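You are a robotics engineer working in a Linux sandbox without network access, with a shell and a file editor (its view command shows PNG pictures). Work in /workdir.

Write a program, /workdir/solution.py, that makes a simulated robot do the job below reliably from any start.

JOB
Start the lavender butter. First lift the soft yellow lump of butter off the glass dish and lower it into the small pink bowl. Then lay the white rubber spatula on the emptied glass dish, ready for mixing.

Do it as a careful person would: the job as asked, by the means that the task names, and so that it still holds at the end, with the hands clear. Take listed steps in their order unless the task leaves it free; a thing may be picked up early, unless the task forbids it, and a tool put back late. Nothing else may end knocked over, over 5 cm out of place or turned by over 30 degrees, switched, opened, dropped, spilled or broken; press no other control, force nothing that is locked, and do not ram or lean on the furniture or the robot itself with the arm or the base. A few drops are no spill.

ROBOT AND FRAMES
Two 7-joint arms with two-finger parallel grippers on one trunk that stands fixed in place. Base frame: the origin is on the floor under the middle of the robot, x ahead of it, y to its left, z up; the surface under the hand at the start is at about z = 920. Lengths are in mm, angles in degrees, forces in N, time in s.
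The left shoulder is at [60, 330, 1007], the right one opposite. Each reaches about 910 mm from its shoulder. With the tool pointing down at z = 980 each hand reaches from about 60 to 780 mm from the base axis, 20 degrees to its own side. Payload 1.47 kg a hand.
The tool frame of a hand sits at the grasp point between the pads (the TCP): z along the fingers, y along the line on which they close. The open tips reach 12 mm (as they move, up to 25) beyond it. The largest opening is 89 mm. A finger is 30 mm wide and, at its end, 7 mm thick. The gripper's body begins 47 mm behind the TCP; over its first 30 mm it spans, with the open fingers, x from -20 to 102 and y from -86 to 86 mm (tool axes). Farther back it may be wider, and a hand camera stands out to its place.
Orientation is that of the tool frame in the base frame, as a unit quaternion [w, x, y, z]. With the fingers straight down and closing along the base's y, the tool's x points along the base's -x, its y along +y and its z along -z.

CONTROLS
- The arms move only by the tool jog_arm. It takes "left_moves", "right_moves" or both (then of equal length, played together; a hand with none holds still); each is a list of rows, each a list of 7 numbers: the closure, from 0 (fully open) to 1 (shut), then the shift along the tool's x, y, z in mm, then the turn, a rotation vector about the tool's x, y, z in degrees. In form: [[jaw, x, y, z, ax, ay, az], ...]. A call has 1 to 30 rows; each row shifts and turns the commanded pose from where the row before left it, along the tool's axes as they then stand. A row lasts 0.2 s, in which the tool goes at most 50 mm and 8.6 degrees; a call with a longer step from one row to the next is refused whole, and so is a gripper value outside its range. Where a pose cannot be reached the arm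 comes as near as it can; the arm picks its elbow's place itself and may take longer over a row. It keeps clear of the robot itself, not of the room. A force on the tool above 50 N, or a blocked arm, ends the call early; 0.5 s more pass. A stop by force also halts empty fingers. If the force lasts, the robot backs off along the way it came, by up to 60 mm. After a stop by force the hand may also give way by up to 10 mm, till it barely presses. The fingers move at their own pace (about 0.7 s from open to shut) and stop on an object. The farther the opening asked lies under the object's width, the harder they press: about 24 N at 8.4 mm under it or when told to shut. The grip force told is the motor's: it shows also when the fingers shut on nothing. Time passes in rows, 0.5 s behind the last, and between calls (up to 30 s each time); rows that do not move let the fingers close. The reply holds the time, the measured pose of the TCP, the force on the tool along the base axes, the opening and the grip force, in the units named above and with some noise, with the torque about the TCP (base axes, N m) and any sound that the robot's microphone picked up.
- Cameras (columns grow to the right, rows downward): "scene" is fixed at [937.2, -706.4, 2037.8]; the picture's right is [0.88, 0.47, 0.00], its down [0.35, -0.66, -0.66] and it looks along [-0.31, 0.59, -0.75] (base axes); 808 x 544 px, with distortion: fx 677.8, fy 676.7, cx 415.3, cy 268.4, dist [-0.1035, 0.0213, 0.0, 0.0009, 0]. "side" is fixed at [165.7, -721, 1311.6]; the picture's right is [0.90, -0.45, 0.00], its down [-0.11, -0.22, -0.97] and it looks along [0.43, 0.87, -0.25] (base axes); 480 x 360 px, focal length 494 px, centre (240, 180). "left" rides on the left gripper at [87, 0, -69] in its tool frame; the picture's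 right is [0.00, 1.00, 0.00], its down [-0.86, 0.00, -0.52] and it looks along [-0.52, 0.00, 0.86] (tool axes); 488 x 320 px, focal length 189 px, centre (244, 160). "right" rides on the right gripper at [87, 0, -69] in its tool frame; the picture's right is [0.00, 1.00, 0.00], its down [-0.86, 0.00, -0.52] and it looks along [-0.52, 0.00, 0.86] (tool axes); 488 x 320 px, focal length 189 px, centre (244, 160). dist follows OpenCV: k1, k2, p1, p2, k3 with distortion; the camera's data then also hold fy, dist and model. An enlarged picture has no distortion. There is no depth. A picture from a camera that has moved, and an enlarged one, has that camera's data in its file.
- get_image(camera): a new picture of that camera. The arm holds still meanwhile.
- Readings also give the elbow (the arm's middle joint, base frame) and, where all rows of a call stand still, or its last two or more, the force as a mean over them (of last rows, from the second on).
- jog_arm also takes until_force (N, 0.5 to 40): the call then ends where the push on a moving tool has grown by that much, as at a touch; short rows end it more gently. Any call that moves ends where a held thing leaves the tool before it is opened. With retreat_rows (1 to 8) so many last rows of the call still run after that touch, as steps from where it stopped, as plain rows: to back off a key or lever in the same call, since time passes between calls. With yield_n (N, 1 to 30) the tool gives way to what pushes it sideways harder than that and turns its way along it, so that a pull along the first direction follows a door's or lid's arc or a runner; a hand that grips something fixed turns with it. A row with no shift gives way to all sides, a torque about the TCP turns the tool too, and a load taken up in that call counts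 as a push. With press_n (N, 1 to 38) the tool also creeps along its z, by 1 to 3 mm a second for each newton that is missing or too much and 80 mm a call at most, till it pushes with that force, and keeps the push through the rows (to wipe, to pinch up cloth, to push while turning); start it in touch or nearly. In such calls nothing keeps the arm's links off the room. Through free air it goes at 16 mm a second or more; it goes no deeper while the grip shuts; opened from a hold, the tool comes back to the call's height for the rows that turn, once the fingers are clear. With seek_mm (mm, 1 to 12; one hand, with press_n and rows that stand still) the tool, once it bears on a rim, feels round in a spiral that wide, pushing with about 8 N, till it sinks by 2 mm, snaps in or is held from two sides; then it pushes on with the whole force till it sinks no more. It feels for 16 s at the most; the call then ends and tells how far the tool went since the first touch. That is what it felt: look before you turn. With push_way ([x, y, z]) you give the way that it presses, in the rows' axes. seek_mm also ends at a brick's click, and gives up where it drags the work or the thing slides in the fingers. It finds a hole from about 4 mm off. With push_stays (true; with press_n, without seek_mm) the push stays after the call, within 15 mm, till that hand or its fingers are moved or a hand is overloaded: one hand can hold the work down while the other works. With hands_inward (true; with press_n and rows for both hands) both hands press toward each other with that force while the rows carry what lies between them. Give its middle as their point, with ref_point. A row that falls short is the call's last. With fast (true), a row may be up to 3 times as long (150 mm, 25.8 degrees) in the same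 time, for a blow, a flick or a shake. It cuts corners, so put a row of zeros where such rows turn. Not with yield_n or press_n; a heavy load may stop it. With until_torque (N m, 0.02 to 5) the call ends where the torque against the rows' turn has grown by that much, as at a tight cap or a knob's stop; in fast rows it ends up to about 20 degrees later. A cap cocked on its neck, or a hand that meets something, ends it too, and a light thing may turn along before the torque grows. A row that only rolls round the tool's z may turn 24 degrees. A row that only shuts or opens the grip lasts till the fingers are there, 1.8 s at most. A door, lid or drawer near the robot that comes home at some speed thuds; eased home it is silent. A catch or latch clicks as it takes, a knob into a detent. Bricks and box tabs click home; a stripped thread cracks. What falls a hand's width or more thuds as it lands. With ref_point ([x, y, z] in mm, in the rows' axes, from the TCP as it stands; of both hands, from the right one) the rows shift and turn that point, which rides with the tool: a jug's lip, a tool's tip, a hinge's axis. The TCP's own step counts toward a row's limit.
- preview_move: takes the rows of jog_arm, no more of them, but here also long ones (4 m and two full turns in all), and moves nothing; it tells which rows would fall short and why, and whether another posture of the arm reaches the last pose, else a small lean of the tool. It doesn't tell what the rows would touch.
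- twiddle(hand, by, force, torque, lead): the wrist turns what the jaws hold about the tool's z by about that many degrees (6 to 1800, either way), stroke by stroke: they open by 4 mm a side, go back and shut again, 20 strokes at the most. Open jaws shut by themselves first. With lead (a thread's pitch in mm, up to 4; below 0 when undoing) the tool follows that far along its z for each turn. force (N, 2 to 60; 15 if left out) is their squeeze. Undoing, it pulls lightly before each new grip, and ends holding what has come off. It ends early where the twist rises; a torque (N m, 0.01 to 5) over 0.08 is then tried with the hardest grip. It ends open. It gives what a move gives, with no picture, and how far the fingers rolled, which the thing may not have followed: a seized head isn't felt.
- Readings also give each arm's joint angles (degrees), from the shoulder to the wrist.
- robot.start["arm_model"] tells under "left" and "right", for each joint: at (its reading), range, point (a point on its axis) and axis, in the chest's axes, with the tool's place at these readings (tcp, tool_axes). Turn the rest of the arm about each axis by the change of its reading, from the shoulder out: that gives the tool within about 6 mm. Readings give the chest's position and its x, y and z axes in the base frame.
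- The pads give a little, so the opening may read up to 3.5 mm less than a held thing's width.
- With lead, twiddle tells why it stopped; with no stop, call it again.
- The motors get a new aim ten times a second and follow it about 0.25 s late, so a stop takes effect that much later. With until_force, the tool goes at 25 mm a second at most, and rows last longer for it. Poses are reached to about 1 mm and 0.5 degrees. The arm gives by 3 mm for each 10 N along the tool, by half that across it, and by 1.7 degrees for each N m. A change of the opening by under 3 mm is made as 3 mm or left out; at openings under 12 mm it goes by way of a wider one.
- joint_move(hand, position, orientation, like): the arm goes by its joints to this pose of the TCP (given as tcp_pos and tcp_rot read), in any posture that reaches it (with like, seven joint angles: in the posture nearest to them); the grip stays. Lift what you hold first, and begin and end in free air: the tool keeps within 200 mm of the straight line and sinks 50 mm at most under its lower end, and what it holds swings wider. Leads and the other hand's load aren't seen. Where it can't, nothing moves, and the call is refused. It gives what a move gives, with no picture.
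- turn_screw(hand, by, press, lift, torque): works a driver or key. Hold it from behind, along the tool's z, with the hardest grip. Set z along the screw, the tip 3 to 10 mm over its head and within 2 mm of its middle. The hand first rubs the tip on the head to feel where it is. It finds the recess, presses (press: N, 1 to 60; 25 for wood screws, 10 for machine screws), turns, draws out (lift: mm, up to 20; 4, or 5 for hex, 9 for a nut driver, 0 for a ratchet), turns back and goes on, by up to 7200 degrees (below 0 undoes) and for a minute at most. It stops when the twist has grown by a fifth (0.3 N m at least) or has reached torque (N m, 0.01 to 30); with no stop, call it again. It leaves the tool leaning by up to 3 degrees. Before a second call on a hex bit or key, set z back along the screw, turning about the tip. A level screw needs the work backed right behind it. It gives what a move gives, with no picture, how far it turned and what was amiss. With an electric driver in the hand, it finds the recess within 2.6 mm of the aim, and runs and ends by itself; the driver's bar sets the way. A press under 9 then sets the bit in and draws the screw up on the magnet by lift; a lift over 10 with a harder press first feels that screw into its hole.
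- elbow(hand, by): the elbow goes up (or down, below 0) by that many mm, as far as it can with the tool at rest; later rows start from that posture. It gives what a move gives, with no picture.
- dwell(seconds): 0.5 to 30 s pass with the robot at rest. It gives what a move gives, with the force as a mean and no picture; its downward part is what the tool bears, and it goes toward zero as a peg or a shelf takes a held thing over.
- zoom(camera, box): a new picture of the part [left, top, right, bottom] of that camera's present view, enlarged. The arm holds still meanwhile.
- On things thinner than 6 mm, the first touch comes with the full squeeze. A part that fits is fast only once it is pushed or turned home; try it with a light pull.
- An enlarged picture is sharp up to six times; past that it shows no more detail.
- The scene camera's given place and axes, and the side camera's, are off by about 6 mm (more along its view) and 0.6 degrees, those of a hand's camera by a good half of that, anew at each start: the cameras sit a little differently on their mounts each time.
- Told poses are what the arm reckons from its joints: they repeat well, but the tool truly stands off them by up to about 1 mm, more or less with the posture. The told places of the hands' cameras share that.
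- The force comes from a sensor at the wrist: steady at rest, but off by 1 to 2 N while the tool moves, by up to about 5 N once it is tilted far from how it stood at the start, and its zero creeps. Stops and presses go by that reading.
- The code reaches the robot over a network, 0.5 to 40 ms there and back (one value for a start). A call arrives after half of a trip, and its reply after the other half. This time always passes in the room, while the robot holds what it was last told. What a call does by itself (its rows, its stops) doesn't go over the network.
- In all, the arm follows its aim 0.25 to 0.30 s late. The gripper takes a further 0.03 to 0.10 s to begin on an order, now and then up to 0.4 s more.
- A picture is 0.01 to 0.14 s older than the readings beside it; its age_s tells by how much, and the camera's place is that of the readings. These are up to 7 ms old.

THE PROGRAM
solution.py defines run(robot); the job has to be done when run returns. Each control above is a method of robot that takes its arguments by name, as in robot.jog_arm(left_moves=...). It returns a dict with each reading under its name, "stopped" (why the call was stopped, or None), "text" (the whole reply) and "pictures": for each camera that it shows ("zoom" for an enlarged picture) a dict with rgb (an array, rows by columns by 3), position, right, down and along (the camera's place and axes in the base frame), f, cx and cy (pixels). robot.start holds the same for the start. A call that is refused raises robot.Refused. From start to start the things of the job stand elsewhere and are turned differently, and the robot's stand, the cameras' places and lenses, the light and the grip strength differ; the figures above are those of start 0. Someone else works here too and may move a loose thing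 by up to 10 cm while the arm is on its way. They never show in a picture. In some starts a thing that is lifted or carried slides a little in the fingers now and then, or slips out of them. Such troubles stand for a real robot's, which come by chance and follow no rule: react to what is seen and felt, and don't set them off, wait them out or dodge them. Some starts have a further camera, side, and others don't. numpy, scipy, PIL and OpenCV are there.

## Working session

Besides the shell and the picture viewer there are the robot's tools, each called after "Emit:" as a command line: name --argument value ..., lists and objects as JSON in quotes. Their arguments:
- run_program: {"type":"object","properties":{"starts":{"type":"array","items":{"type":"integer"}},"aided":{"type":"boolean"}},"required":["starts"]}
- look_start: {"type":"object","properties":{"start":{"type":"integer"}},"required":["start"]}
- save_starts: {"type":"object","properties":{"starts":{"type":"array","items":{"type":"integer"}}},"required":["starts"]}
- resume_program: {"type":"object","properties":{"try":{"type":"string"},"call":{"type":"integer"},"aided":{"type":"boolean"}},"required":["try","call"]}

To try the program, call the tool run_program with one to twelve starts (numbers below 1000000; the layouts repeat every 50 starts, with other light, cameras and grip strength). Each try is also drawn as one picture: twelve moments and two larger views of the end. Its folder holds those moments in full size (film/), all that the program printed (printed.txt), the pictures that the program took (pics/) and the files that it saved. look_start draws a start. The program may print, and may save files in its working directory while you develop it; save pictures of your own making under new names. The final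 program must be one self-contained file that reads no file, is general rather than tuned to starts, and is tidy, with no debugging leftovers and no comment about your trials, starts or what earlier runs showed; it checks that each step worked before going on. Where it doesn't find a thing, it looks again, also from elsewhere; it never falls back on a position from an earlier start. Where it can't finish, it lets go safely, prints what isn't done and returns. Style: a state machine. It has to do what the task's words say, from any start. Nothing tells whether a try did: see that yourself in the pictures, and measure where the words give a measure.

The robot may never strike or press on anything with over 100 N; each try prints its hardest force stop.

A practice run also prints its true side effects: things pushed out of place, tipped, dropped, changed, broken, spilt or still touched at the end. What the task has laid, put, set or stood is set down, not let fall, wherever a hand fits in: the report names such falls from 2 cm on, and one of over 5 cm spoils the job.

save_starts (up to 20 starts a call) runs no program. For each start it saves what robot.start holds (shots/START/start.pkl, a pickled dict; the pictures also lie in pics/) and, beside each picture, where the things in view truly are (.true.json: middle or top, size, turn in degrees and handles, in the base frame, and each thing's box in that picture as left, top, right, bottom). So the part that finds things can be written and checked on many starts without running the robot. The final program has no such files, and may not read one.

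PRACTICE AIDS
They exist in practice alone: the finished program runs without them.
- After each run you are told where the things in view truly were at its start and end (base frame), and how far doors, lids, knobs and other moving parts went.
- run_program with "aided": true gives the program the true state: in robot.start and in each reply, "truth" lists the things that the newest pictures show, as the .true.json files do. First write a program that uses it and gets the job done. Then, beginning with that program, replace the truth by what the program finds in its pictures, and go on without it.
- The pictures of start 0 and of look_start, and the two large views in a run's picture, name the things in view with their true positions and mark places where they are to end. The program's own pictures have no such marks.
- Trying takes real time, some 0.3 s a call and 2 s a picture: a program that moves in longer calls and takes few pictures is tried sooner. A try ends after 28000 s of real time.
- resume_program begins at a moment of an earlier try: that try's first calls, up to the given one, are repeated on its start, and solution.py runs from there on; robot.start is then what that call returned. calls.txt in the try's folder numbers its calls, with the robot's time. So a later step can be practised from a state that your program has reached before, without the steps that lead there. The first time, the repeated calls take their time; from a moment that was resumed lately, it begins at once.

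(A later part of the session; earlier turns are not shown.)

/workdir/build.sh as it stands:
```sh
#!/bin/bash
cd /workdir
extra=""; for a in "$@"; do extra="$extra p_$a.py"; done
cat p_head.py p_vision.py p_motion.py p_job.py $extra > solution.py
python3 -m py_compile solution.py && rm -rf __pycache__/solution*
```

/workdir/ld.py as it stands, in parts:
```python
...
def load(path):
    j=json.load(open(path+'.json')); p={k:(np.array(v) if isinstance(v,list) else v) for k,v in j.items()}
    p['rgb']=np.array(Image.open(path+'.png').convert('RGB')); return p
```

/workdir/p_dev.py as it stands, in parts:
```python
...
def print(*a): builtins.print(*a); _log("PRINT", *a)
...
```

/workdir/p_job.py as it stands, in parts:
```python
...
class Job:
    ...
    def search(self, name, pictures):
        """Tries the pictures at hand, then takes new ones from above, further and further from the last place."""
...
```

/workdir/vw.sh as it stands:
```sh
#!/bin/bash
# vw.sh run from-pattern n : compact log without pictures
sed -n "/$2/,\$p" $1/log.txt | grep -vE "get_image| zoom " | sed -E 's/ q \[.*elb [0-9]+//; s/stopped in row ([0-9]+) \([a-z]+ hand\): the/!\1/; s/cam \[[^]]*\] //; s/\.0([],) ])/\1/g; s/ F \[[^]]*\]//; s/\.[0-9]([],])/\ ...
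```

View /workdir/runs/028_start38/film.png

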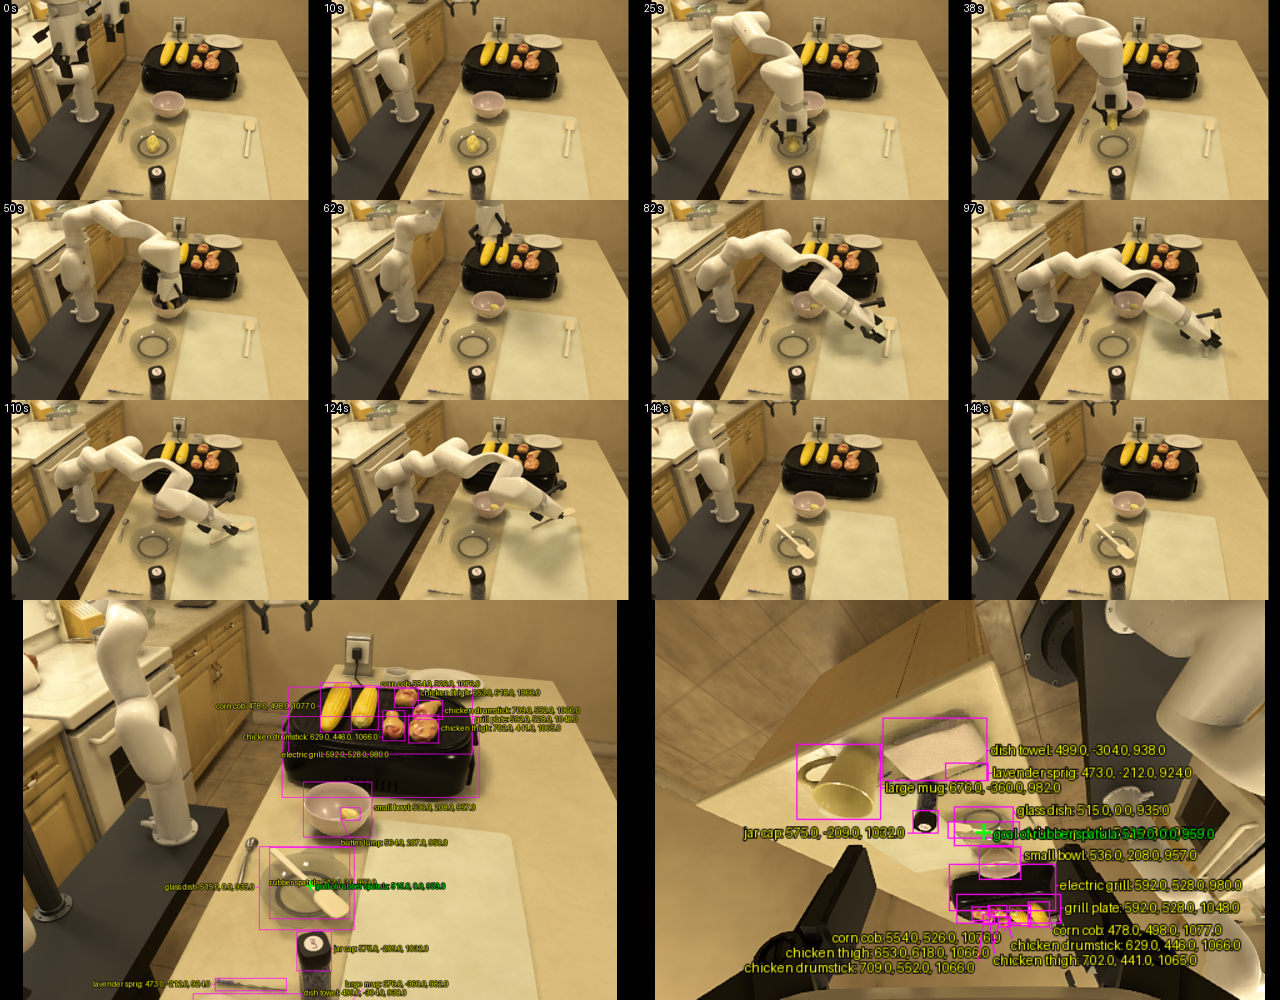

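```bash
cd /workdir; ls runs/028_start38/pics | head -60 | tr '\n' ' '; echo; sed -n 1,50p runs/028_start38/calls.txt | cut -c1-220
```

```text
000_left.json 000_left.png 000_right.json 000_right.png 000_scene.json 000_scene.png 000_side.json 000_side.png 005_scene.json 005_scene.png 006_left.json 006_left.png 007_right.json 007_right.png 010_left.json 010_left.png 012_left.json 012_left.png 017_left.json 017_left.png 029_left.json 029_left.png 031_left.json 031_left.png 036_left.json 036_left.png 049_scene.json 049_scene.png 050_left.json 050_left.png 051_right.json 051_right.png 055_left.json 055_left.png 058_left.json 058_left.png 063_left.json 063_left.png 073_left.json 073_left.png 076_left.json 076_left.png 081_left.json 081_left.png 086_left.json 086_left.png 088_left.json 088_left.png 090_left.json 090_left.png 095_left.json 095_left.png 107_scene.json 107_scene.png 108_left.json 108_left.png 109_right.json 109_right.png 
1 5.2 s joint_move
2 10.3 s joint_move
3 10.3 s get_image
4 10.4 s get_image
5 10.4 s get_image
6 19.7 s jog_arm
7 19.7 s get_image
8 20.6 s jog_arm
9 20.6 s get_image
10 22.0 s jog_arm
11 25.4 s jog_arm
12 27.4 s jog_arm
13 27.4 s get_image
14 28.2 s jog_arm
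15 29.8 s jog_arm
16 30.9 s jog_arm
17 32.3 s jog_arm
18 33.7 s jog_arm
19 35.6 s jog_arm
20 38.2 s jog_arm
21 43.7 s jog_arm
22 43.8 s get_image
23 45.3 s jog_arm
24 45.4 s get_image
25 46.3 s jog_arm
26 50.5 s jog_arm
27 52.4 s jog_arm
28 52.5 s get_image
29 53.7 s jog_arm
30 54.7 s jog_arm
31 55.9 s jog_arm
32 56.8 s jog_arm
33 58.0 s jog_arm
34 59.0 s jog_arm
35 60.3 s jog_arm
36 62.3 s jog_arm
37 65.2 s joint_move
38 66.5 s jog_arm
39 66.5 s get_image
40 66.6 s get_image
41 66.6 s get_image
42 76.5 s jog_arm
43 78.0 s jog_arm
44 78.1 s get_image
45 81.8 s jog_arm
46 81.8 s get_image
47 84.9 s jog_arm
48 88.3 s jog_arm
49 90.1 s jog_arm
50 90.1 s get_image
```

```bash
cd /workdir; python3 - <<'E'
from PIL import Image
d='runs/028_start38/pics/'
fs=['012_left','017_left','029_left','031_left','036_left','050_left']
im=Image.new('RGB',(488*3,640))
for i,f in enumerate(fs): im.paste(Image.open(d+f+'.png').convert('RGB'),(488*(i%3),320*(i//3)))
im.save('v.png')
import json
for f in fs: print(f, json.load(open(d+f+'.json')).get('position'))
E
```

```text
012_left [499.2, 92.4, 1093.5]
017_left [501.1, 93.6, 1011.8]
029_left [584.6, 173.8, 1123.2]
031_left [597.2, 146.7, 1123.7]
036_left [600.1, 145.5, 1022.8]
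050_left [325.3, 566.1, 1315.8]
```

View /workdir/v.png

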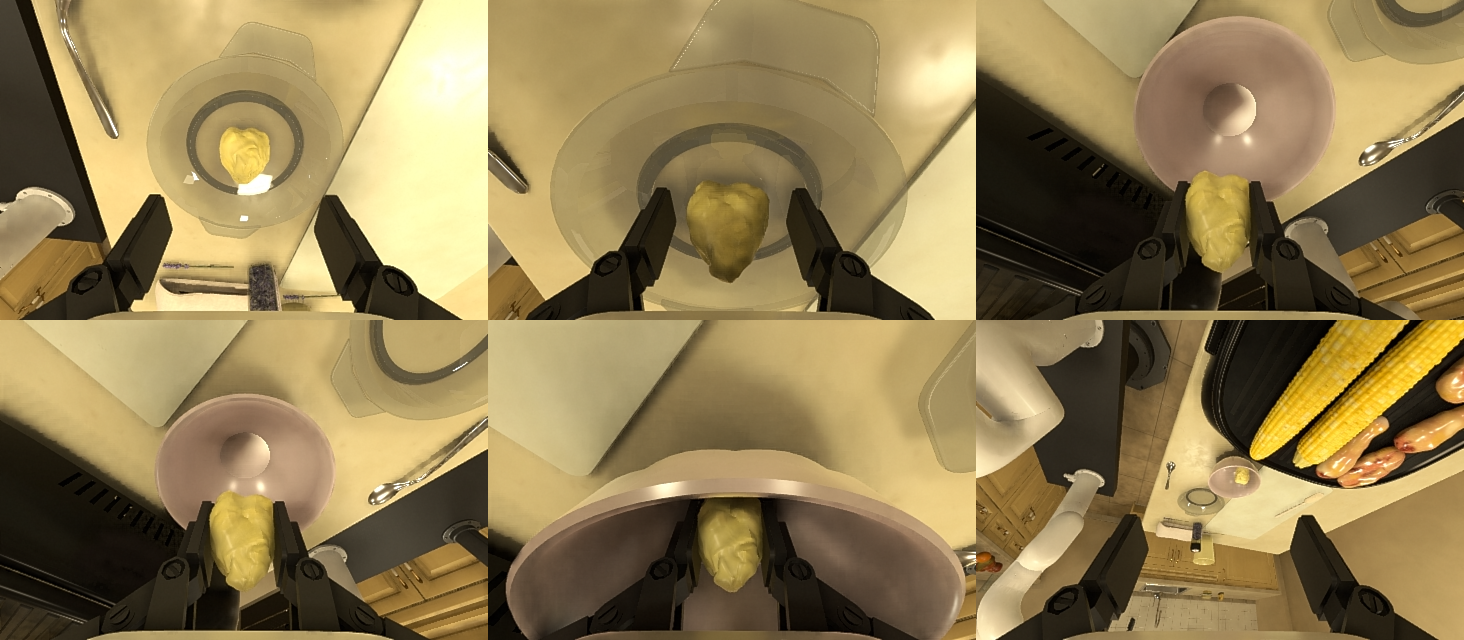

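```bash
cd /workdir; python3 - <<'E'
import json,glob
f=sorted(glob.glob('shots/*/pics/*scene*.true.json'))[0]
t=json.load(open(f))
t=t if isinstance(t,list) else t.get('things',t)
for x in t:
    if any(k in x.get('name','') for k in ('bowl','butter','glass','spatula')): print(x)
E
grep -h -E "TRUE butter" runs/02[46]_*/log.txt | awk '{print}' | head -5; ./vw.sh runs/026_start358 "felt butter" 16; ./vw.sh runs/026_start373 "felt butter" 16
```

```text
{'name': 'butter lump', 'centre': [486.0, -76.0, 938.0], 'corners': [[467.0, -97.0, 930.0], [498.0, -104.0, 937.0], [498.0, -51.0, 936.0], [479.0, -46.0, 930.0]], 'top_z': 968.0, 'box': [355, 335, 382, 362]}
{'name': 'pink bowl', 'top': [519.0, 145.0, 927.0], 'size': [51.0, 51.0], 'yaw': 172.0}
{'name': 'rubber spatula', 'centre': [835.0, 11.0, 928.0], 'size': [220.0, 42.0, 9.0], 'yaw': 1.0, 'tilt': 1, 'foot_top_z': [922.0, 934.0], 'box': [495, 363, 605, 418]}
{'name': 'glass dish', 'centre': [485.0, -74.0, 935.0], 'size': [208.0, 170.0, 31.0], 'yaw': 76.0, 'tilt': 0, 'foot_top_z': [920.0, 951.0], 'box': [323, 308, 413, 383]}
{'name': 'small bowl', 'centre': [519.0, 145.0, 957.0], 'size': [145.0, 141.0, 74.0], 'yaw': 172.0, 'tilt': 0, 'foot_top_z': [920.0, 994.0], 'box': [401, 237, 471, 296]}
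   TRUE butter lump [436.0, -26.0, 938.0] None None 968.0
   TRUE butter lump [434.0, -27.0, 940.0] None None 971.0
   TRUE butter lump [434.0, -25.0, 1041.0] None None 1072.0
   TRUE butter lump [467.0, 218.0, 1044.0] None None 1075.0
   TRUE butter lump [448.0, 225.0, 1043.0] None None 1074.0
   felt butter -1.6 pitch 0
   find bowl 140 None
31 t55.3 jog l n2 f ask52 [518, 152, 954] [-60, -0, -0] w 51.4 0 
   TRUE butter lump [513, 151, 944] None None 974.0
32 t56.2 jog l n2 f ask52 [518, 152, 967] [-60, -0, -0] w 52.2 0 
   TRUE butter lump [514, 151, 949] None None 978.0
33 t57.4 jog l n2 f ask69 [518, 152, 967] [-60, -0, -0] w 68.8 0 
   TRUE butter lump [507, 149, 950] None None 979.0
34 t58.4 jog l n2 f ask69 [518, 152, 982] [-60, -0, -0] w 68.8 0.1 
   TRUE butter lump [504, 151, 953] None None 979.0
35 t60 jog l n2 f ask86 [518, 152, 982] [-60, -0, -0] w 85.8 0.1 
   TRUE butter lump [493, 151, 954] None None 980.0
36 t60.9 jog l n2 f ask86 [518, 152, 995] [-60, -0, -0] w 85.8 0.1 
   TRUE butter lump [511, 165, 946] None None 969.0
37 t62.3 jog l n4 f ask86 [518, 153, 1054] [-59, 0, -0] w 85.8 0.1 
38 t64.3 jog l n7 f ask86 [519, 153, 1240] [-59, 0, -0] w 85.8 0.1 
   felt butter -1.8 pitch 0
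   find bowl 140 None
31 t53.6 jog l n2 f ask53 [514, 162, 954] [30, -0, -0] w 52.9 0.1 
   TRUE butter lump [514, 154, 944] None None 974.0
32 t54.6 jog l n2 f ask53 [514, 162, 967] [30, -0, -0] w 52.9 0.1 
33 t55.8 jog l n2 f ask70 [514, 162, 967] [30, -0, -0] w 69.9 0 
   TRUE butter lump [517, 152, 944] None None 974.0
34 t56.7 jog l n2 f ask70 [514, 162, 982] [30, -0, -0] w 69.9 0.1 
35 t57.9 jog l n2 f ask87 [514, 162, 982] [30, -0, -0] w 87 0.1 
36 t58.9 jog l n2 f ask87 [514, 162, 996] [30, 0, -0] w 87 0.1 
37 t60.3 jog l n4 f ask87 [513, 161, 1053] [30, -0, 0] w 87 0.1 
38 t62.2 jog l n7 f ask87 [513, 161, 1240] [30, 0, -0] w 87 0.1 
39 t63.7 joi l n1 f ask89 [368, 470, 1279] [115, -20, -0] w 87 0.1 
40 t64.5 jog l n1 f ask89 [369, 470, 1280] [115, -19, 0] w 87 0 
   find dish 140 ([490, -72, 922], 0, 0.94)
   find bowl 140 ([507, 159, 994], 0, 0.77)
```

```bash
cd /workdir; cat > rel.py <<'E'
import re,glob,sys,numpy as np
for f in sorted(glob.glob(sys.argv[1]+'/log.txt')):
    L=open(f).read().splitlines()
    idx=[i for i,l in enumerate(L) if 'felt butter' in l]
    if not idx: continue
    i0=idx[-1]
    b=None; bowl=None; out=[]; w0=None
    for i,l in enumerate(L):
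        m=re.search(r'TRUE butter lump \[(.*?)\]',l)
        if m: b=np.array(eval(m[1]))
        m=re.search(r'TRUE small bowl \[(.*?)\]',l)
        if m: bowl=np.array(eval(m[1]))
        m=re.search(r'jog . n\d+ f\S* ask(\d+) \[(.*?)\] \[(.*?)\] w (\S+) (\S+)',l)
        if m:
            if i>=i0 and len(out)<8 and b is not None:
                a=np.radians(e[0]); d=b-p
                out.append('w%2.0f z%3.0f(%3.0f,%3.0f,%2.0f)'%(w,p[2]-900,d[0]*np.cos(a)+d[1]*np.sin(a),-d[0]*np.sin(a)+d[1]*np.cos(a),b[2]-900))
            p=np.array(eval(m[2])); e=eval(m[3]); w=float(m[4])
            if len(out)==8: break
    if b is not None and bowl is not None and out:
        print(f.split('/')[1][:3],f.split('start')[1][:3],out[0],' '.join(o[o.index('('):] for o in out[1:]),'off %.0f'%np.hypot(*(b-bowl)[:2]))
E
python3 rel.py 'runs/02[0-6]_*' | cut -c1-150
```

```text
020 117 w41 z 62(  1,  1,54) ( -1, -5,47) ( -2, -5,52) ( -4,-13,54) (-18,-18,51) (-18,-19,51) (-18,-19,51) (-19,-18,51) off 23
020 153 w36 z 57(-17,  2,51) (-17,  1,46) (-17,  0,46) (-17,  0,46) (-17,  0,46) (-17,  0,46) (-16,  0,46) (-17,  0,46) off 14
020 166 w36 z 60(  5,  0,54) (  0, -6,53) ( -0, -5,53) ( -0, -5,53) ( -0, -5,53) ( -0, -5,53) (  0, -5,53) (  1, -6,53) off 3
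020 173 w36 z 56( 14,  2,57) (-15,  4,49) (-15,  4,49) (-15,  4,49) (-16,  4,49) (-16,  3,49) (-16,  4,49) (-15,  3,49) off 15
021 121 w42 z 56(-11, -1,46) (-12,  1,44) (-12,  0,44) (-12,  0,44) (-12,  0,44) (-12,  1,44) (-12,  1,44) (-12,  0,44) off 9
021 167 w33 z 67(  5,  2,49) (  6, -7,49) (  6, -7,49) ( -0,-13,50) ( -9,-18,53) (-11,-26,58) (-13,-33,68) ( -2,-13,55) off 14
021 203 w40 z 54( -2,  2,48) ( -2, -5,48) ( -7, -4,48) ( -5,-12,49) (  3,-19,47) (  1, -8,43) (  0, -7,43) ( -1, -8,43) off 7
021 208 w36 z 56(-14,  1,52) (-18, -5,50) (-20, -0,52) (-16, -8,51) (-13,-14,50) (-13,-24,55) (-13,-31,63) (-11,  7,49) off 15
021 216 w38 z 57(  0, -0,51) (  4, -3,46) (  4, -2,46) ( -2,-10,47) ( -0,-13,47) ( -1,-13,47) ( -0,-13,47) ( -1,-13,47) off 14
022 171 w35 z 55(-11, -1,50) (-17,  0,47) (-17, -1,47) (-17, -1,47) (-17, -0,47) (-17, -0,47) (-17, -0,47) (-18,  0,47) off 10
022 203 w35 z 60( -0, -5,48) ( -4, -9,46) ( -5, -7,47) ( -1,-13,48) (  1,-19,52) ( 11,-27,53) ( 12,-35,63) ( -4,  3,46) off 9
022 208 w35 z 58( -7, -2,52) (-12,  4,47) (-12,  4,47) (-11, 10,46) (-11,  9,46) (-11,  9,46) (-11,  9,46) (-11,  9,46) off 15
022 213 w38 z 55( -6,  1,49) ( -4,  2,47) ( -4,  1,47) ( -4,  1,47) ( -4,  1,47) ( -4,  1,47) ( -4,  1,47) ( -5,  2,47) off 5
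022 218 w32 z 55(-17, -1,48) (-18, -8,46) (-18, -5,49) (-18,-11,48) (-18,-11,48) (-18,-11,48) (-18,-11,48) (-18,-10,48) off 18
022 221 w37 z 57( -4,  2,45) ( -5,  1,45) ( -4,  1,45) ( -4,  1,45) ( -4,  1,45) ( -4,  1,45) ( -5,  1,45) ( -3,  1,45) off 4
024 251 w32 z 54( -6, -1,43) ( -6, -8,43) ( -8, -8,48) ( -7,-16,49) ( 10, -2,46) ( 10, -3,46) ( 11, -3,46) (  9, -1,46) off 14
024 262 w35 z 55( -6, -1,43) ( -5, -5,43) ( -5, -5,43) ( -5, -5,43) ( -6, -5,43) ( -6, -5,43) ( -5, -5,43) ( -4, -5,43) off 5
024 264 w35 z 57(  3, -1,45) (  1,  4,44) ( -0,  1,48) ( -4,  9,49) ( -7, 13,50) ( -6, 24,53) (-11,  6,47) (-10,  6,47) off 17
024 266 w35 z 54( -2, -0,43) ( -1,  4,43) ( -1,  3,43) ( -1,  2,43) ( -2,  2,43) ( -2,  3,43) ( -2,  2,43) ( -2,  2,43) off 4
024 268 w36 z 54( -6, -0,43) ( -5, -7,43) ( -8, -8,47) ( -6,-15,48) ( -1,-17,45) ( -1,-17,45) ( -1,-17,45) ( -2,-17,45) off 16
024 271 w36 z 53( -3, -0,43) ( -3,  6,43) ( -5,  5,46) ( -5, 11,44) ( -4, 11,44) ( -4, 11,44) ( -5, 11,44) ( -5, 12,44) off 12
024 273 w36 z 54( -5, -1,43) ( -5, -5,43) ( -5, -4,43) ( -5, -4,43) ( -5, -4,43) ( -5, -4,43) ( -5, -4,43) ( -5, -5,43) off 5
024 276 w38 z 54( -3, -1,43) ( -2,  3,42) ( -2,  2,42) ( -2,  2,42) ( -2,  2,42) ( -2,  2,42) ( -2,  2,42) ( -2,  3,42) off 5
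024 277 w32 z 52( -1, -1,44) ( -2,  4,44) ( -1,  1,48) ( -2,  9,48) (  0,  6,44) ( -1,  9,44) ( -1,  9,44) ( -0,  9,44) off 13
024 303 w38 z 53( -2, -0,42) ( -2, -5,43) ( -3, -4,49) ( -5,-12,50) ( -7,-14,53) (-11,-24,55) (-14, -3,47) (-13, -2,47) off 17
026 358 w35 z 54(  1, -0,43) ( -1, -6,44) ( -1, -5,49) ( -2,-12,50) ( -6,-13,53) (-11,-23,54) (-14, -0,46) (-13, -1,46) off 14
026 364 w38 z 54(  0,  0,42) ( -0,  5,42) (  0,  4,42) (  0,  4,42) (  0,  4,42) (  0,  5,42) (  0,  5,42) ( -1,  4,42) off 2
026 372 w38 z 54( -3, -1,42) ( -4,  2,42) ( -3,  2,42) ( -3,  3,42) ( -4,  2,42) ( -4,  2,42) ( -4,  2,42) ( -4,  2,42) off 4
026 373 w36 z 54( -4, -0,43) ( -4, -7,44) ( -5, -7,44) ( -3,-10,44) ( -3,-10,44) ( -3,-10,44) ( -3,-10,44) ( -2,-10,44) off 10
```

```bash
cd /workdir; cp solution.py bak/solution_20of20.py; for r in 026_start358 024_start303 024_start264 024_start251 024_start268 021_start167 020_start117 022_start203 021_start208 024_start277; do echo $r $(grep -A4 "felt butter" runs/$r/log.txt | grep -E "get_image" | head -1) ; done; grep -B3 -A3 "felt butter" runs/026_start358/log.txt | cut -c1-170
cat > exp_head.py <<'E'
import numpy as np
from scipy.spatial.transform import Rotation
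from PIL import Image
class X:
    def __init__(s, robot):
        s.r = robot; s.last = robot.start
        s.side = min(("left", "right"), key=lambda k: robot.start[k + "_tcp_pos"][2])
        s.p0 = np.array(s.last[s.side + "_tcp_pos"]); s.R = Rotation.from_quat(np.roll(s.last[s.side + "_tcp_rot"], -1)).as_matrix()
        s.w0 = s.last[s.side + "_width"]; s.out = []; s.show("0")
    def show(s, tag):
        t = {x["name"]: x for x in s.last.get("truth") or []}
        if "butter lump" in t:
            b = np.array(t["butter lump"]["centre"]); d = (b - s.p0) @ s.R
            s.out.append("%s(%.0f,%.0f,%.0f)" % (tag, d[0], d[1], b[2] - 900))
        else: s.out.append(tag + "?")
    def jog(s, tag, dw, n=1, x=0, y=0, up=0, roll=0, **o):
        j = float(np.clip(1 - (s.w0 + dw) / 89, 0, 1))
        s.last = s.r.jog_arm(**{s.side + "_moves": [[j, x / n, y / n, -up / n, 0, 0, roll / n]] * n}, **o); s.show(tag)
    def pic(s, name):
        s.last = s.r.get_image(camera=s.side); Image.fromarray(s.last["pictures"][s.side]["rgb"]).save(name + ".png")
    def end(s): print(" ".join(s.out))
E
cat exp_head.py - > solution.py <<'E'
def run(robot):
    x = X(robot)
    x.jog("o", 17, 2); x.pic("a")
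    for i in range(8):
        x.jog("u", 17, 2, up=10)
        if i in (0, 2, 4, 6): x.pic("b%d" % i)
    x.end()
E
```

```text
026_start358 30 get_image {'camera': 'left'}
024_start303 27 get_image {'camera': 'left'}
024_start264 28 get_image {'camera': 'left'}
024_start251 33 get_image {'camera': 'left'}
024_start268 28 get_image {'camera': 'left'}
021_start167 72 get_image {'camera': 'left'}
020_start117 75 get_image {'camera': 'left'}
022_start203 68 get_image {'camera': 'left'}
021_start208 65 get_image {'camera': 'left'}
024_start277 30 get_image {'camera': 'left'}
   TRUE butter lump [518.0, 152.0, 956.0] None None 987.0
29 t54.0 jog l n18 f2.5 ask34 [518.7, 152.7, 954.1] [-60.3, -0.2, -0.3] w 35.1 5.2 F [0.4, 0.3, 0.8] q [-27, 8, 50, 113, -6, 62, -34] elb 1293 stopped in row 7 (left hand
   TRUE butter lump [519.0, 152.0, 943.0] None None 974.0
   felt butter -1.6 pitch 0
30 get_image {'camera': 'left'}
   find bowl cam [562.0, 77.0, 1024.0] 140.0 None
31 t55.3 jog l n2 f ask52 [518.8, 152.7, 954.5] [-60.3, -0.1, -0.3] w 51.4 0.0 F [0.5, 0.1, 1.2] q [-27, 8, 50, 113, -6, 63, -34] elb 1293 
```

Emit:
resume_program --try "runs/026_start358" --call 30 --aided true

```text
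start 358: the program ran to its end; ended at 64 s after 14 calls; force stops 0; side effects: none; picture: runs/029_start358/film.png
truly, at the start (base frame, mm): butter lump middle [515.0, -99.0, 938.0]; pink bowl top [520.0, 154.0, 927.0], turned -167.0 degrees; rubber spatula middle [804.0, 46.0, 928.0], turned 97.0 degrees; glass dish middle [514.0, -97.0, 935.0], turned 90.0 degrees; small bowl middle [520.0, 154.0, 957.0], turned -167.0 degrees; teaspoon middle [375.0, 17.0, 928.0], turned -83.0 degrees; jar cap middle [575.0, -259.0, 1032.0], turned 117.0 degrees; lavender sprig middle [473.0, -262.0, 924.0], turned -176.0 degrees; lavender jar middle [575.0, -259.0, 976.0], turned 117.0 degrees; corn cob middle [478.0, 448.0, 1077.0], turned -90.0 degrees; chicken drumstick middle [629.0, 397.0, 1066.0]; dish towel middle [499.0, -354.0, 938.0], its own corners [[574.0, -317.0, 934.0], [573.0, -388.0, 927.0], [592.0, -387.0, 939.0], [604.0, -339.0, 926.0]], 20% lying open; corn cob middle [554.0, 476.0, 1076.0], turned 90.0 degrees; grill plate middle [592.0, 478.0, 1048.0], turned 90.0 degrees; chicken thigh middle [702.0, 391.0, 1065.0]
truly, at the end (base frame, mm): butter lump middle [499.0, 149.0, 946.0]; pink bowl top [519.0, 153.0, 927.0], turned -167.0 degrees; rubber spatula middle [804.0, 46.0, 928.0], turned 97.0 degrees; glass dish middle [514.0, -97.0, 935.0], turned 90.0 degrees; small bowl middle [519.0, 153.0, 957.0], turned -167.0 degrees; teaspoon middle [375.0, 17.0, 928.0], turned -83.0 degrees; chicken drumstick middle [629.0, 397.0, 1066.0]; chicken thigh middle [702.0, 391.0, 1065.0]; corn cob middle [478.0, 448.0, 1077.0], turned -90.0 degrees; corn cob middle [554.0, 476.0, 1076.0], turned 90.0 degrees; grill plate middle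 [592.0, 478.0, 1048.0], turned 90.0 degrees; cutting board middle [766.0, -52.0, 922.0], turned 89.0 degrees; electric grill middle [592.0, 478.0, 980.0], turned 90.0 degrees; jar cap middle [575.0, -259.0, 1032.0], turned 117.0 degrees; dish towel middle [499.0, -354.0, 938.0], its own corners [[574.0, -317.0, 934.0], [573.0, -388.0, 927.0], [592.0, -387.0, 939.0], [604.0, -339.0, 926.0]], 20% lying open; chicken drumstick middle [709.0, 502.0, 1066.0]
0(1,-0,43) o(-1,5,44) u(-1,5,47) u(-0,4,51) u(-1,6,53) u(-7,19,46) u(-7,19,46) u(-7,19,46) u(-7,19,46) u(-7,19,46)
```

```bash
cd /workdir; python3 - <<'E'
from PIL import Image
d='runs/029_start358/'
fs=['a','b0','b2','b4']
im=Image.new('RGB',(600*2,2*480))
for i,f in enumerate(fs): im.paste(Image.open(d+f+'.png').convert('RGB').crop((144,140,344,300)).resize((600,480),Image.LANCZOS),(600*(i%2),480*(i//2)))
im.save('v.png')
E
```

```text
(no output)
```

View /workdir/v.png

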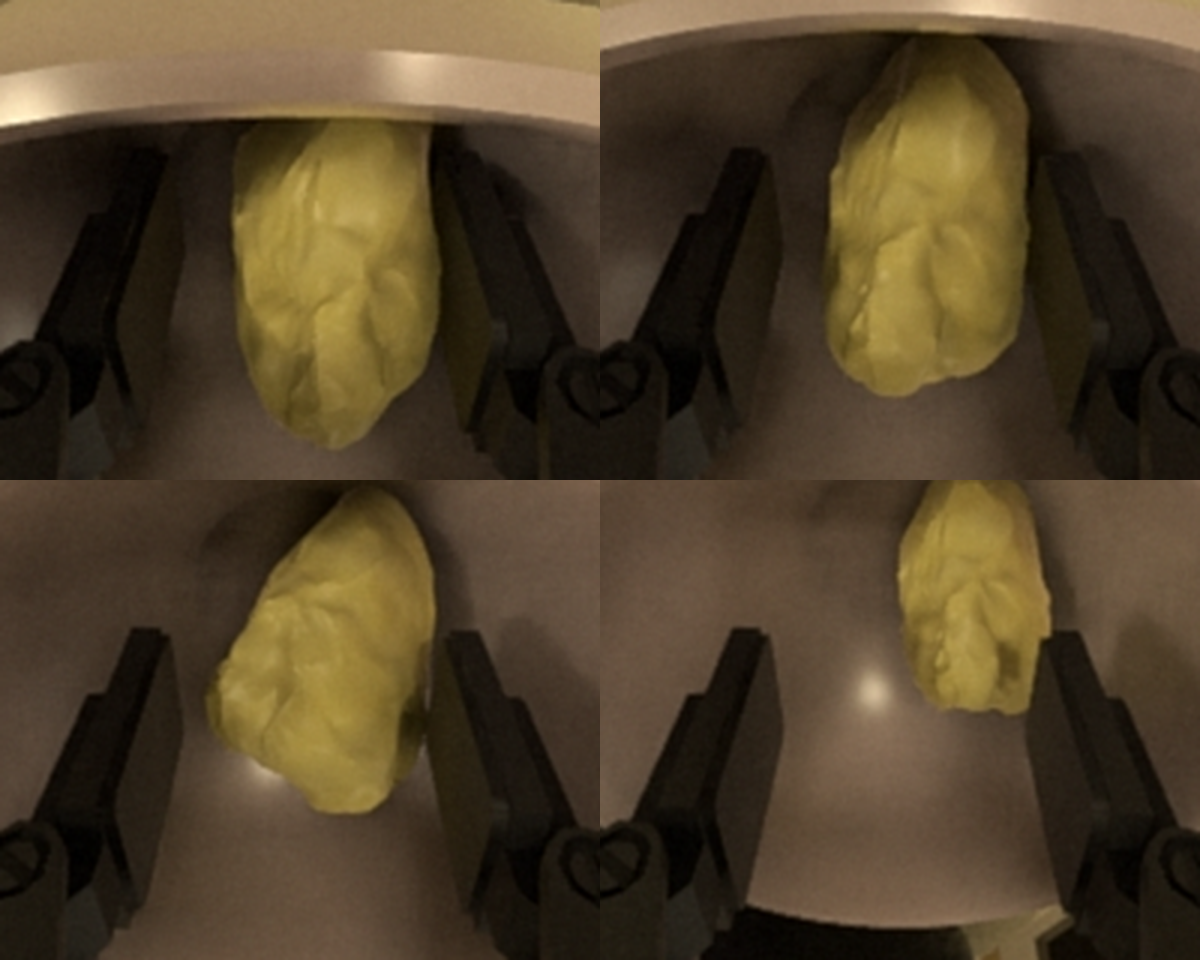

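```bash
cd /workdir; python3 - <<'E'
s=open('exp_head.py').read()
s=s.replace('''s.out.append("%s(%.0f,%.0f,%.0f)" % (tag, d[0], d[1], b[2] - 900))''','''s.out.append("%s(%.0f,%.0f,%.0f|F%s|b%s)" % (tag, d[0], d[1], b[2] - 900, ",".join("%.0f" % f for f in s.last[s.side + "_force"]), "%.0f,%.0f" % tuple(t["small bowl"]["centre"][:2]) if "small bowl" in t else ""))''')
open('exp_head.py','w').write(s)
E
cat exp_head.py - > solution.py <<'E'
def run(robot):
    x = X(robot)
    x.jog("o", 17, 2, up=2); x.jog("o", 25, 2, up=2); x.jog("o", 33, 2, up=2); x.pic("a")
    x.jog("o", 41, 2, up=3); x.pic("b0")
    for i in range(4):
        x.jog("u", 41, 2, up=12)
    x.end()
E
```

```text
(no output)
```

Emit:
resume_program --try "runs/026_start358" --call 30 --aided true

```text
start 358: the program ran to its end; ended at 63 s after 10 calls; force stops 0; side effects: none; picture: runs/030_start358/film.png
truly, at the start (base frame, mm): butter lump middle [515.0, -99.0, 938.0]; pink bowl top [520.0, 154.0, 927.0], turned -167.0 degrees; rubber spatula middle [804.0, 46.0, 928.0], turned 97.0 degrees; glass dish middle [514.0, -97.0, 935.0], turned 90.0 degrees; small bowl middle [520.0, 154.0, 957.0], turned -167.0 degrees; teaspoon middle [375.0, 17.0, 928.0], turned -83.0 degrees; jar cap middle [575.0, -259.0, 1032.0], turned 117.0 degrees; lavender sprig middle [473.0, -262.0, 924.0], turned -176.0 degrees; lavender jar middle [575.0, -259.0, 976.0], turned 117.0 degrees; corn cob middle [478.0, 448.0, 1077.0], turned -90.0 degrees; chicken drumstick middle [629.0, 397.0, 1066.0]; dish towel middle [499.0, -354.0, 938.0], its own corners [[574.0, -317.0, 934.0], [573.0, -388.0, 927.0], [592.0, -387.0, 939.0], [604.0, -339.0, 926.0]], 20% lying open; corn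 cob middle [554.0, 476.0, 1076.0], turned 90.0 degrees; grill plate middle [592.0, 478.0, 1048.0], turned 90.0 degrees; chicken thigh middle [702.0, 391.0, 1065.0]
truly, at the end (base frame, mm): butter lump middle [498.0, 149.0, 947.0]; pink bowl top [519.0, 153.0, 927.0], turned -167.0 degrees; rubber spatula middle [804.0, 46.0, 928.0], turned 97.0 degrees; glass dish middle [514.0, -97.0, 935.0], turned 90.0 degrees; small bowl middle [519.0, 153.0, 957.0], turned -167.0 degrees; teaspoon middle [375.0, 17.0, 928.0], turned -83.0 degrees; chicken drumstick middle [629.0, 397.0, 1066.0]; chicken thigh middle [702.0, 391.0, 1065.0]; corn cob middle [478.0, 448.0, 1077.0], turned -90.0 degrees; corn cob middle [554.0, 476.0, 1076.0], turned 90.0 degrees; cutting board middle [766.0, -52.0, 922.0], turned 89.0 degrees; grill plate middle [592.0, 478.0, 1048.0], turned 90.0 degrees; electric grill middle [592.0, 478.0, 980.0], turned 90.0 degrees; jar cap middle [575.0, -259.0, 1032.0], turned 117.0 degrees; dish towel middle [499.0, -354.0, 938.0], its own corners [[574.0, -317.0, 934.0], [573.0, -388.0, 927.0], [592.0, -387.0, 939.0], [604.0, -339.0, 926.0]], 20% lying open; chicken drumstick middle [709.0, 502.0, 1066.0]
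0(1,0,43|F0,0,1|b520,154) o(-1,6,44|F0,-0,0|b519,153) o(-2,7,46|F0,0,-0|b519,153) o(-3,11,47|F0,0,0|b519,153) o(-4,15,49|F0,-0,-0|b519,153) u(-7,20,47|F0,-0,0|b519,153) u(-7,20,47|F0,0,0|b519,153) u(-7,20,47|F0,-0,0|b519,153) u(-7,20,47|F0,-0,0|b519,153)
```

Emit:
resume_program --try "runs/028_start38" --call 28 --aided true

```text
start 38: the program ran to its end; ended at 60 s after 10 calls; force stops 0; side effects: none; picture: runs/031_start38/film.png
truly, at the start (base frame, mm): butter lump middle [513.0, 3.0, 938.0]; pink bowl top [534.0, 208.0, 927.0], turned 90.0 degrees; rubber spatula middle [870.0, 112.0, 928.0], turned 80.0 degrees; glass dish middle [514.0, 1.0, 935.0], turned -93.0 degrees; teaspoon middle [375.0, 67.0, 928.0], turned -83.0 degrees; small bowl middle [534.0, 208.0, 957.0], turned 90.0 degrees; jar cap middle [575.0, -209.0, 1032.0], turned 117.0 degrees; corn cob middle [478.0, 498.0, 1077.0], turned -90.0 degrees; lavender sprig middle [473.0, -212.0, 924.0], turned -176.0 degrees; lavender jar middle [575.0, -209.0, 976.0], turned 117.0 degrees; corn cob middle [554.0, 526.0, 1076.0], turned 90.0 degrees; chicken drumstick middle [629.0, 446.0, 1066.0]; dish towel middle [499.0, -304.0, 938.0], its own corners [[574.0, -267.0, 934.0], [573.0, -338.0, 927.0], [592.0, -337.0, 939.0], [604.0, -290.0, 926.0]], 20% lying open
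truly, at the end (base frame, mm): butter lump middle [540.0, 213.0, 943.0]; pink bowl top [537.0, 209.0, 927.0], turned 91.0 degrees; rubber spatula middle [870.0, 112.0, 928.0], turned 80.0 degrees; glass dish middle [514.0, 1.0, 935.0], turned -93.0 degrees; small bowl middle [537.0, 209.0, 957.0], turned 91.0 degrees; teaspoon middle [375.0, 67.0, 928.0], turned -83.0 degrees; chicken drumstick middle [629.0, 446.0, 1066.0]; chicken thigh middle [702.0, 441.0, 1065.0]; corn cob middle [554.0, 526.0, 1076.0], turned 90.0 degrees; corn cob middle [478.0, 498.0, 1077.0], turned -90.0 degrees; cutting board middle [766.0, -2.0, 922.0], turned 89.0 degrees; grill plate middle [592.0, 528.0, 1048.0], turned 90.0 degrees; electric grill middle [592.0, 528.0, 980.0], turned 90.0 degrees; chicken drumstick middle [709.0, 552.0, 1066.0]; dish towel middle [499.0, -304.0, 938.0], its own corners [[574.0, -267.0, 934.0], [573.0, -338.0, 927.0], [592.0, -337.0, 939.0], [604.0, -290.0, 926.0]], 20% lying open; jar cap middle [575.0, -209.0, 1032.0], turned 117.0 degrees
0(-5,0,43|F0,-0,1|b534,208) o(-3,-4,43|F-1,1,1|b536,208) o(-2,-5,43|F0,0,0|b536,208) o(-3,-6,43|F0,0,0|b536,208) o(-3,-6,43|F0,0,0|b537,209) u(-3,-6,43|F0,0,-0|b537,209) u(-3,-6,43|F0,0,-0|b537,209) u(-3,-6,43|F0,0,-0|b537,209) u(-3,-6,43|F0,0,-0|b537,209)
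```

Emit:
resume_program --try "runs/024_start303" --call 27 --aided true

```text
start 303: the program ran to its end; ended at 57 s after 10 calls; force stops 0; side effects: none; picture: runs/032_start303/film.png
truly, at the start (base frame, mm): butter lump middle [536.0, -26.0, 938.0]; pink bowl top [514.0, 244.0, 927.0], turned -12.0 degrees; rubber spatula middle [798.0, 1.0, 928.0], turned 143.0 degrees; glass dish middle [535.0, -24.0, 935.0], turned 76.0 degrees; teaspoon middle [425.0, 67.0, 928.0], turned -83.0 degrees; jar cap middle [625.0, -209.0, 1032.0], turned 117.0 degrees; lavender sprig middle [523.0, -212.0, 924.0], turned -176.0 degrees; small bowl middle [514.0, 244.0, 957.0], turned -12.0 degrees
truly, at the end (base frame, mm): butter lump middle [502.0, 249.0, 947.0]; pink bowl top [513.0, 245.0, 927.0], turned -12.0 degrees; rubber spatula middle [798.0, 1.0, 928.0], turned 143.0 degrees; glass dish middle [535.0, -24.0, 935.0], turned 76.0 degrees; small bowl middle [513.0, 245.0, 957.0], turned -12.0 degrees; teaspoon middle [425.0, 67.0, 928.0], turned -83.0 degrees; chicken drumstick middle [679.0, 447.0, 1066.0]; corn cob middle [528.0, 498.0, 1077.0], turned -90.0 degrees; corn cob middle [604.0, 526.0, 1076.0], turned 90.0 degrees; grill plate middle [642.0, 528.0, 1048.0], turned 90.0 degrees; chicken thigh middle [752.0, 441.0, 1065.0]; electric grill middle [642.0, 528.0, 980.0], turned 90.0 degrees; chicken drumstick middle [759.0, 553.0, 1066.0]; cutting board middle [816.0, -2.0, 922.0], turned 89.0 degrees; dish towel middle [549.0, -304.0, 938.0], its own corners [[624.0, -267.0, 934.0], [623.0, -338.0, 927.0], [642.0, -337.0, 939.0], [654.0, -289.0, 926.0]], 20% lying open; chicken thigh middle [702.0, 618.0, 1066.0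]
0(-1,-0,42|F-0,0,0|b514,244) o(-3,5,44|F-1,0,0|b513,245) o(-4,9,45|F-0,-0,-0|b513,245) o(-4,12,47|F-0,0,-0|b513,245) o(-6,14,49|F-0,0,-0|b513,245) u(-7,16,53|F-0,0,-0|b513,245) u(-9,-1,47|F0,-0,-0|b513,245) u(-10,-1,47|F-0,-1,-0|b513,245) u(-10,-1,47|F0,-0,0|b513,245)
```

```bash
cd /workdir; ./build.sh; cmp solution.py bak/solution_20of20.py && echo same; for s in 34 37; do ls runs/028_start$s/pics/*.png | xargs -n1 basename | tr '\n' ' '; echo; done
```

```text
same
000_left.png 000_right.png 000_scene.png 000_side.png 007_scene.png 008_left.png 009_right.png 012_left.png 014_left.png 019_left.png 032_left.png 034_left.png 037_left.png 042_left.png 055_scene.png 056_left.png 057_right.png 061_left.png 063_left.png 069_left.png 084_scene.png 085_left.png 086_right.png 090_left.png 092_left.png 097_left.png 102_left.png 104_left.png 107_left.png 111_left.png 122_scene.png 123_left.png 124_right.png 
000_left.png 000_right.png 000_scene.png 000_side.png 005_scene.png 006_left.png 007_right.png 010_left.png 012_left.png 017_left.png 028_left.png 030_left.png 036_left.png 049_scene.png 050_left.png 051_right.png 055_right.png 058_right.png 063_right.png 065_right.png 068_right.png 070_right.png 076_right.png 080_right.png 097_scene.png 098_left.png 099_right.png 103_right.png 105_right.png 110_right.png 115_right.png 117_right.png 119_right.png 124_right.png 135_scene.png 136_left.png 137_right.png 
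```

View /workdir/runs/028_start34/film.png

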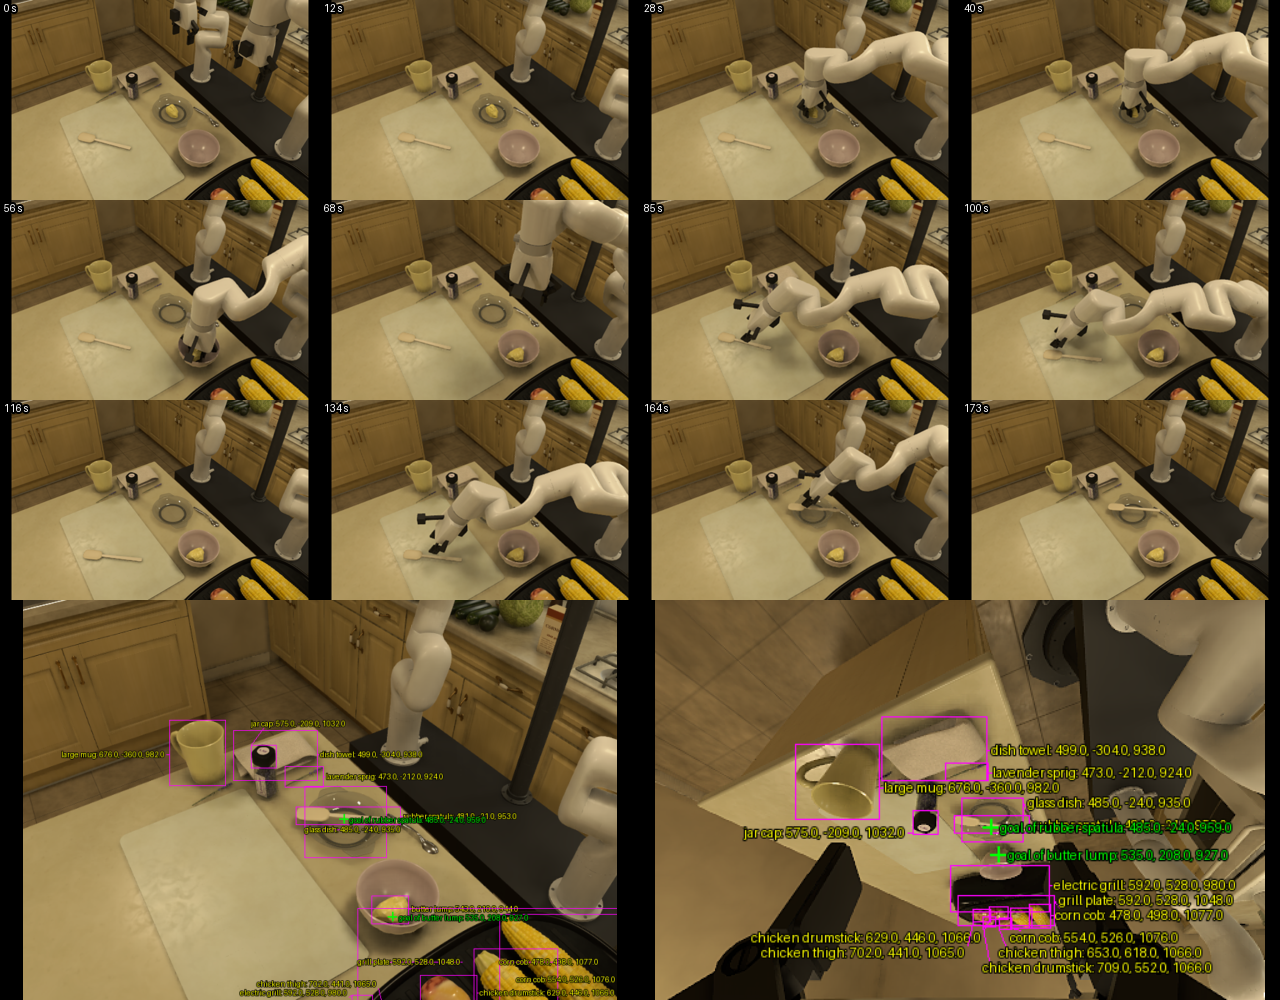

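```bash
cd /workdir; python3 - <<'E'
from PIL import Image
d='runs/028_start37/pics/'
fs=['070_right','076_right','080_right','105_right','110_right','115_right']
im=Image.new('RGB',(488*3,640))
for i,f in enumerate(fs): im.paste(Image.open(d+f+'.png').convert('RGB'),(488*(i%3),320*(i//3)))
im.save('v.png')
E
```

```text
(no output)
```

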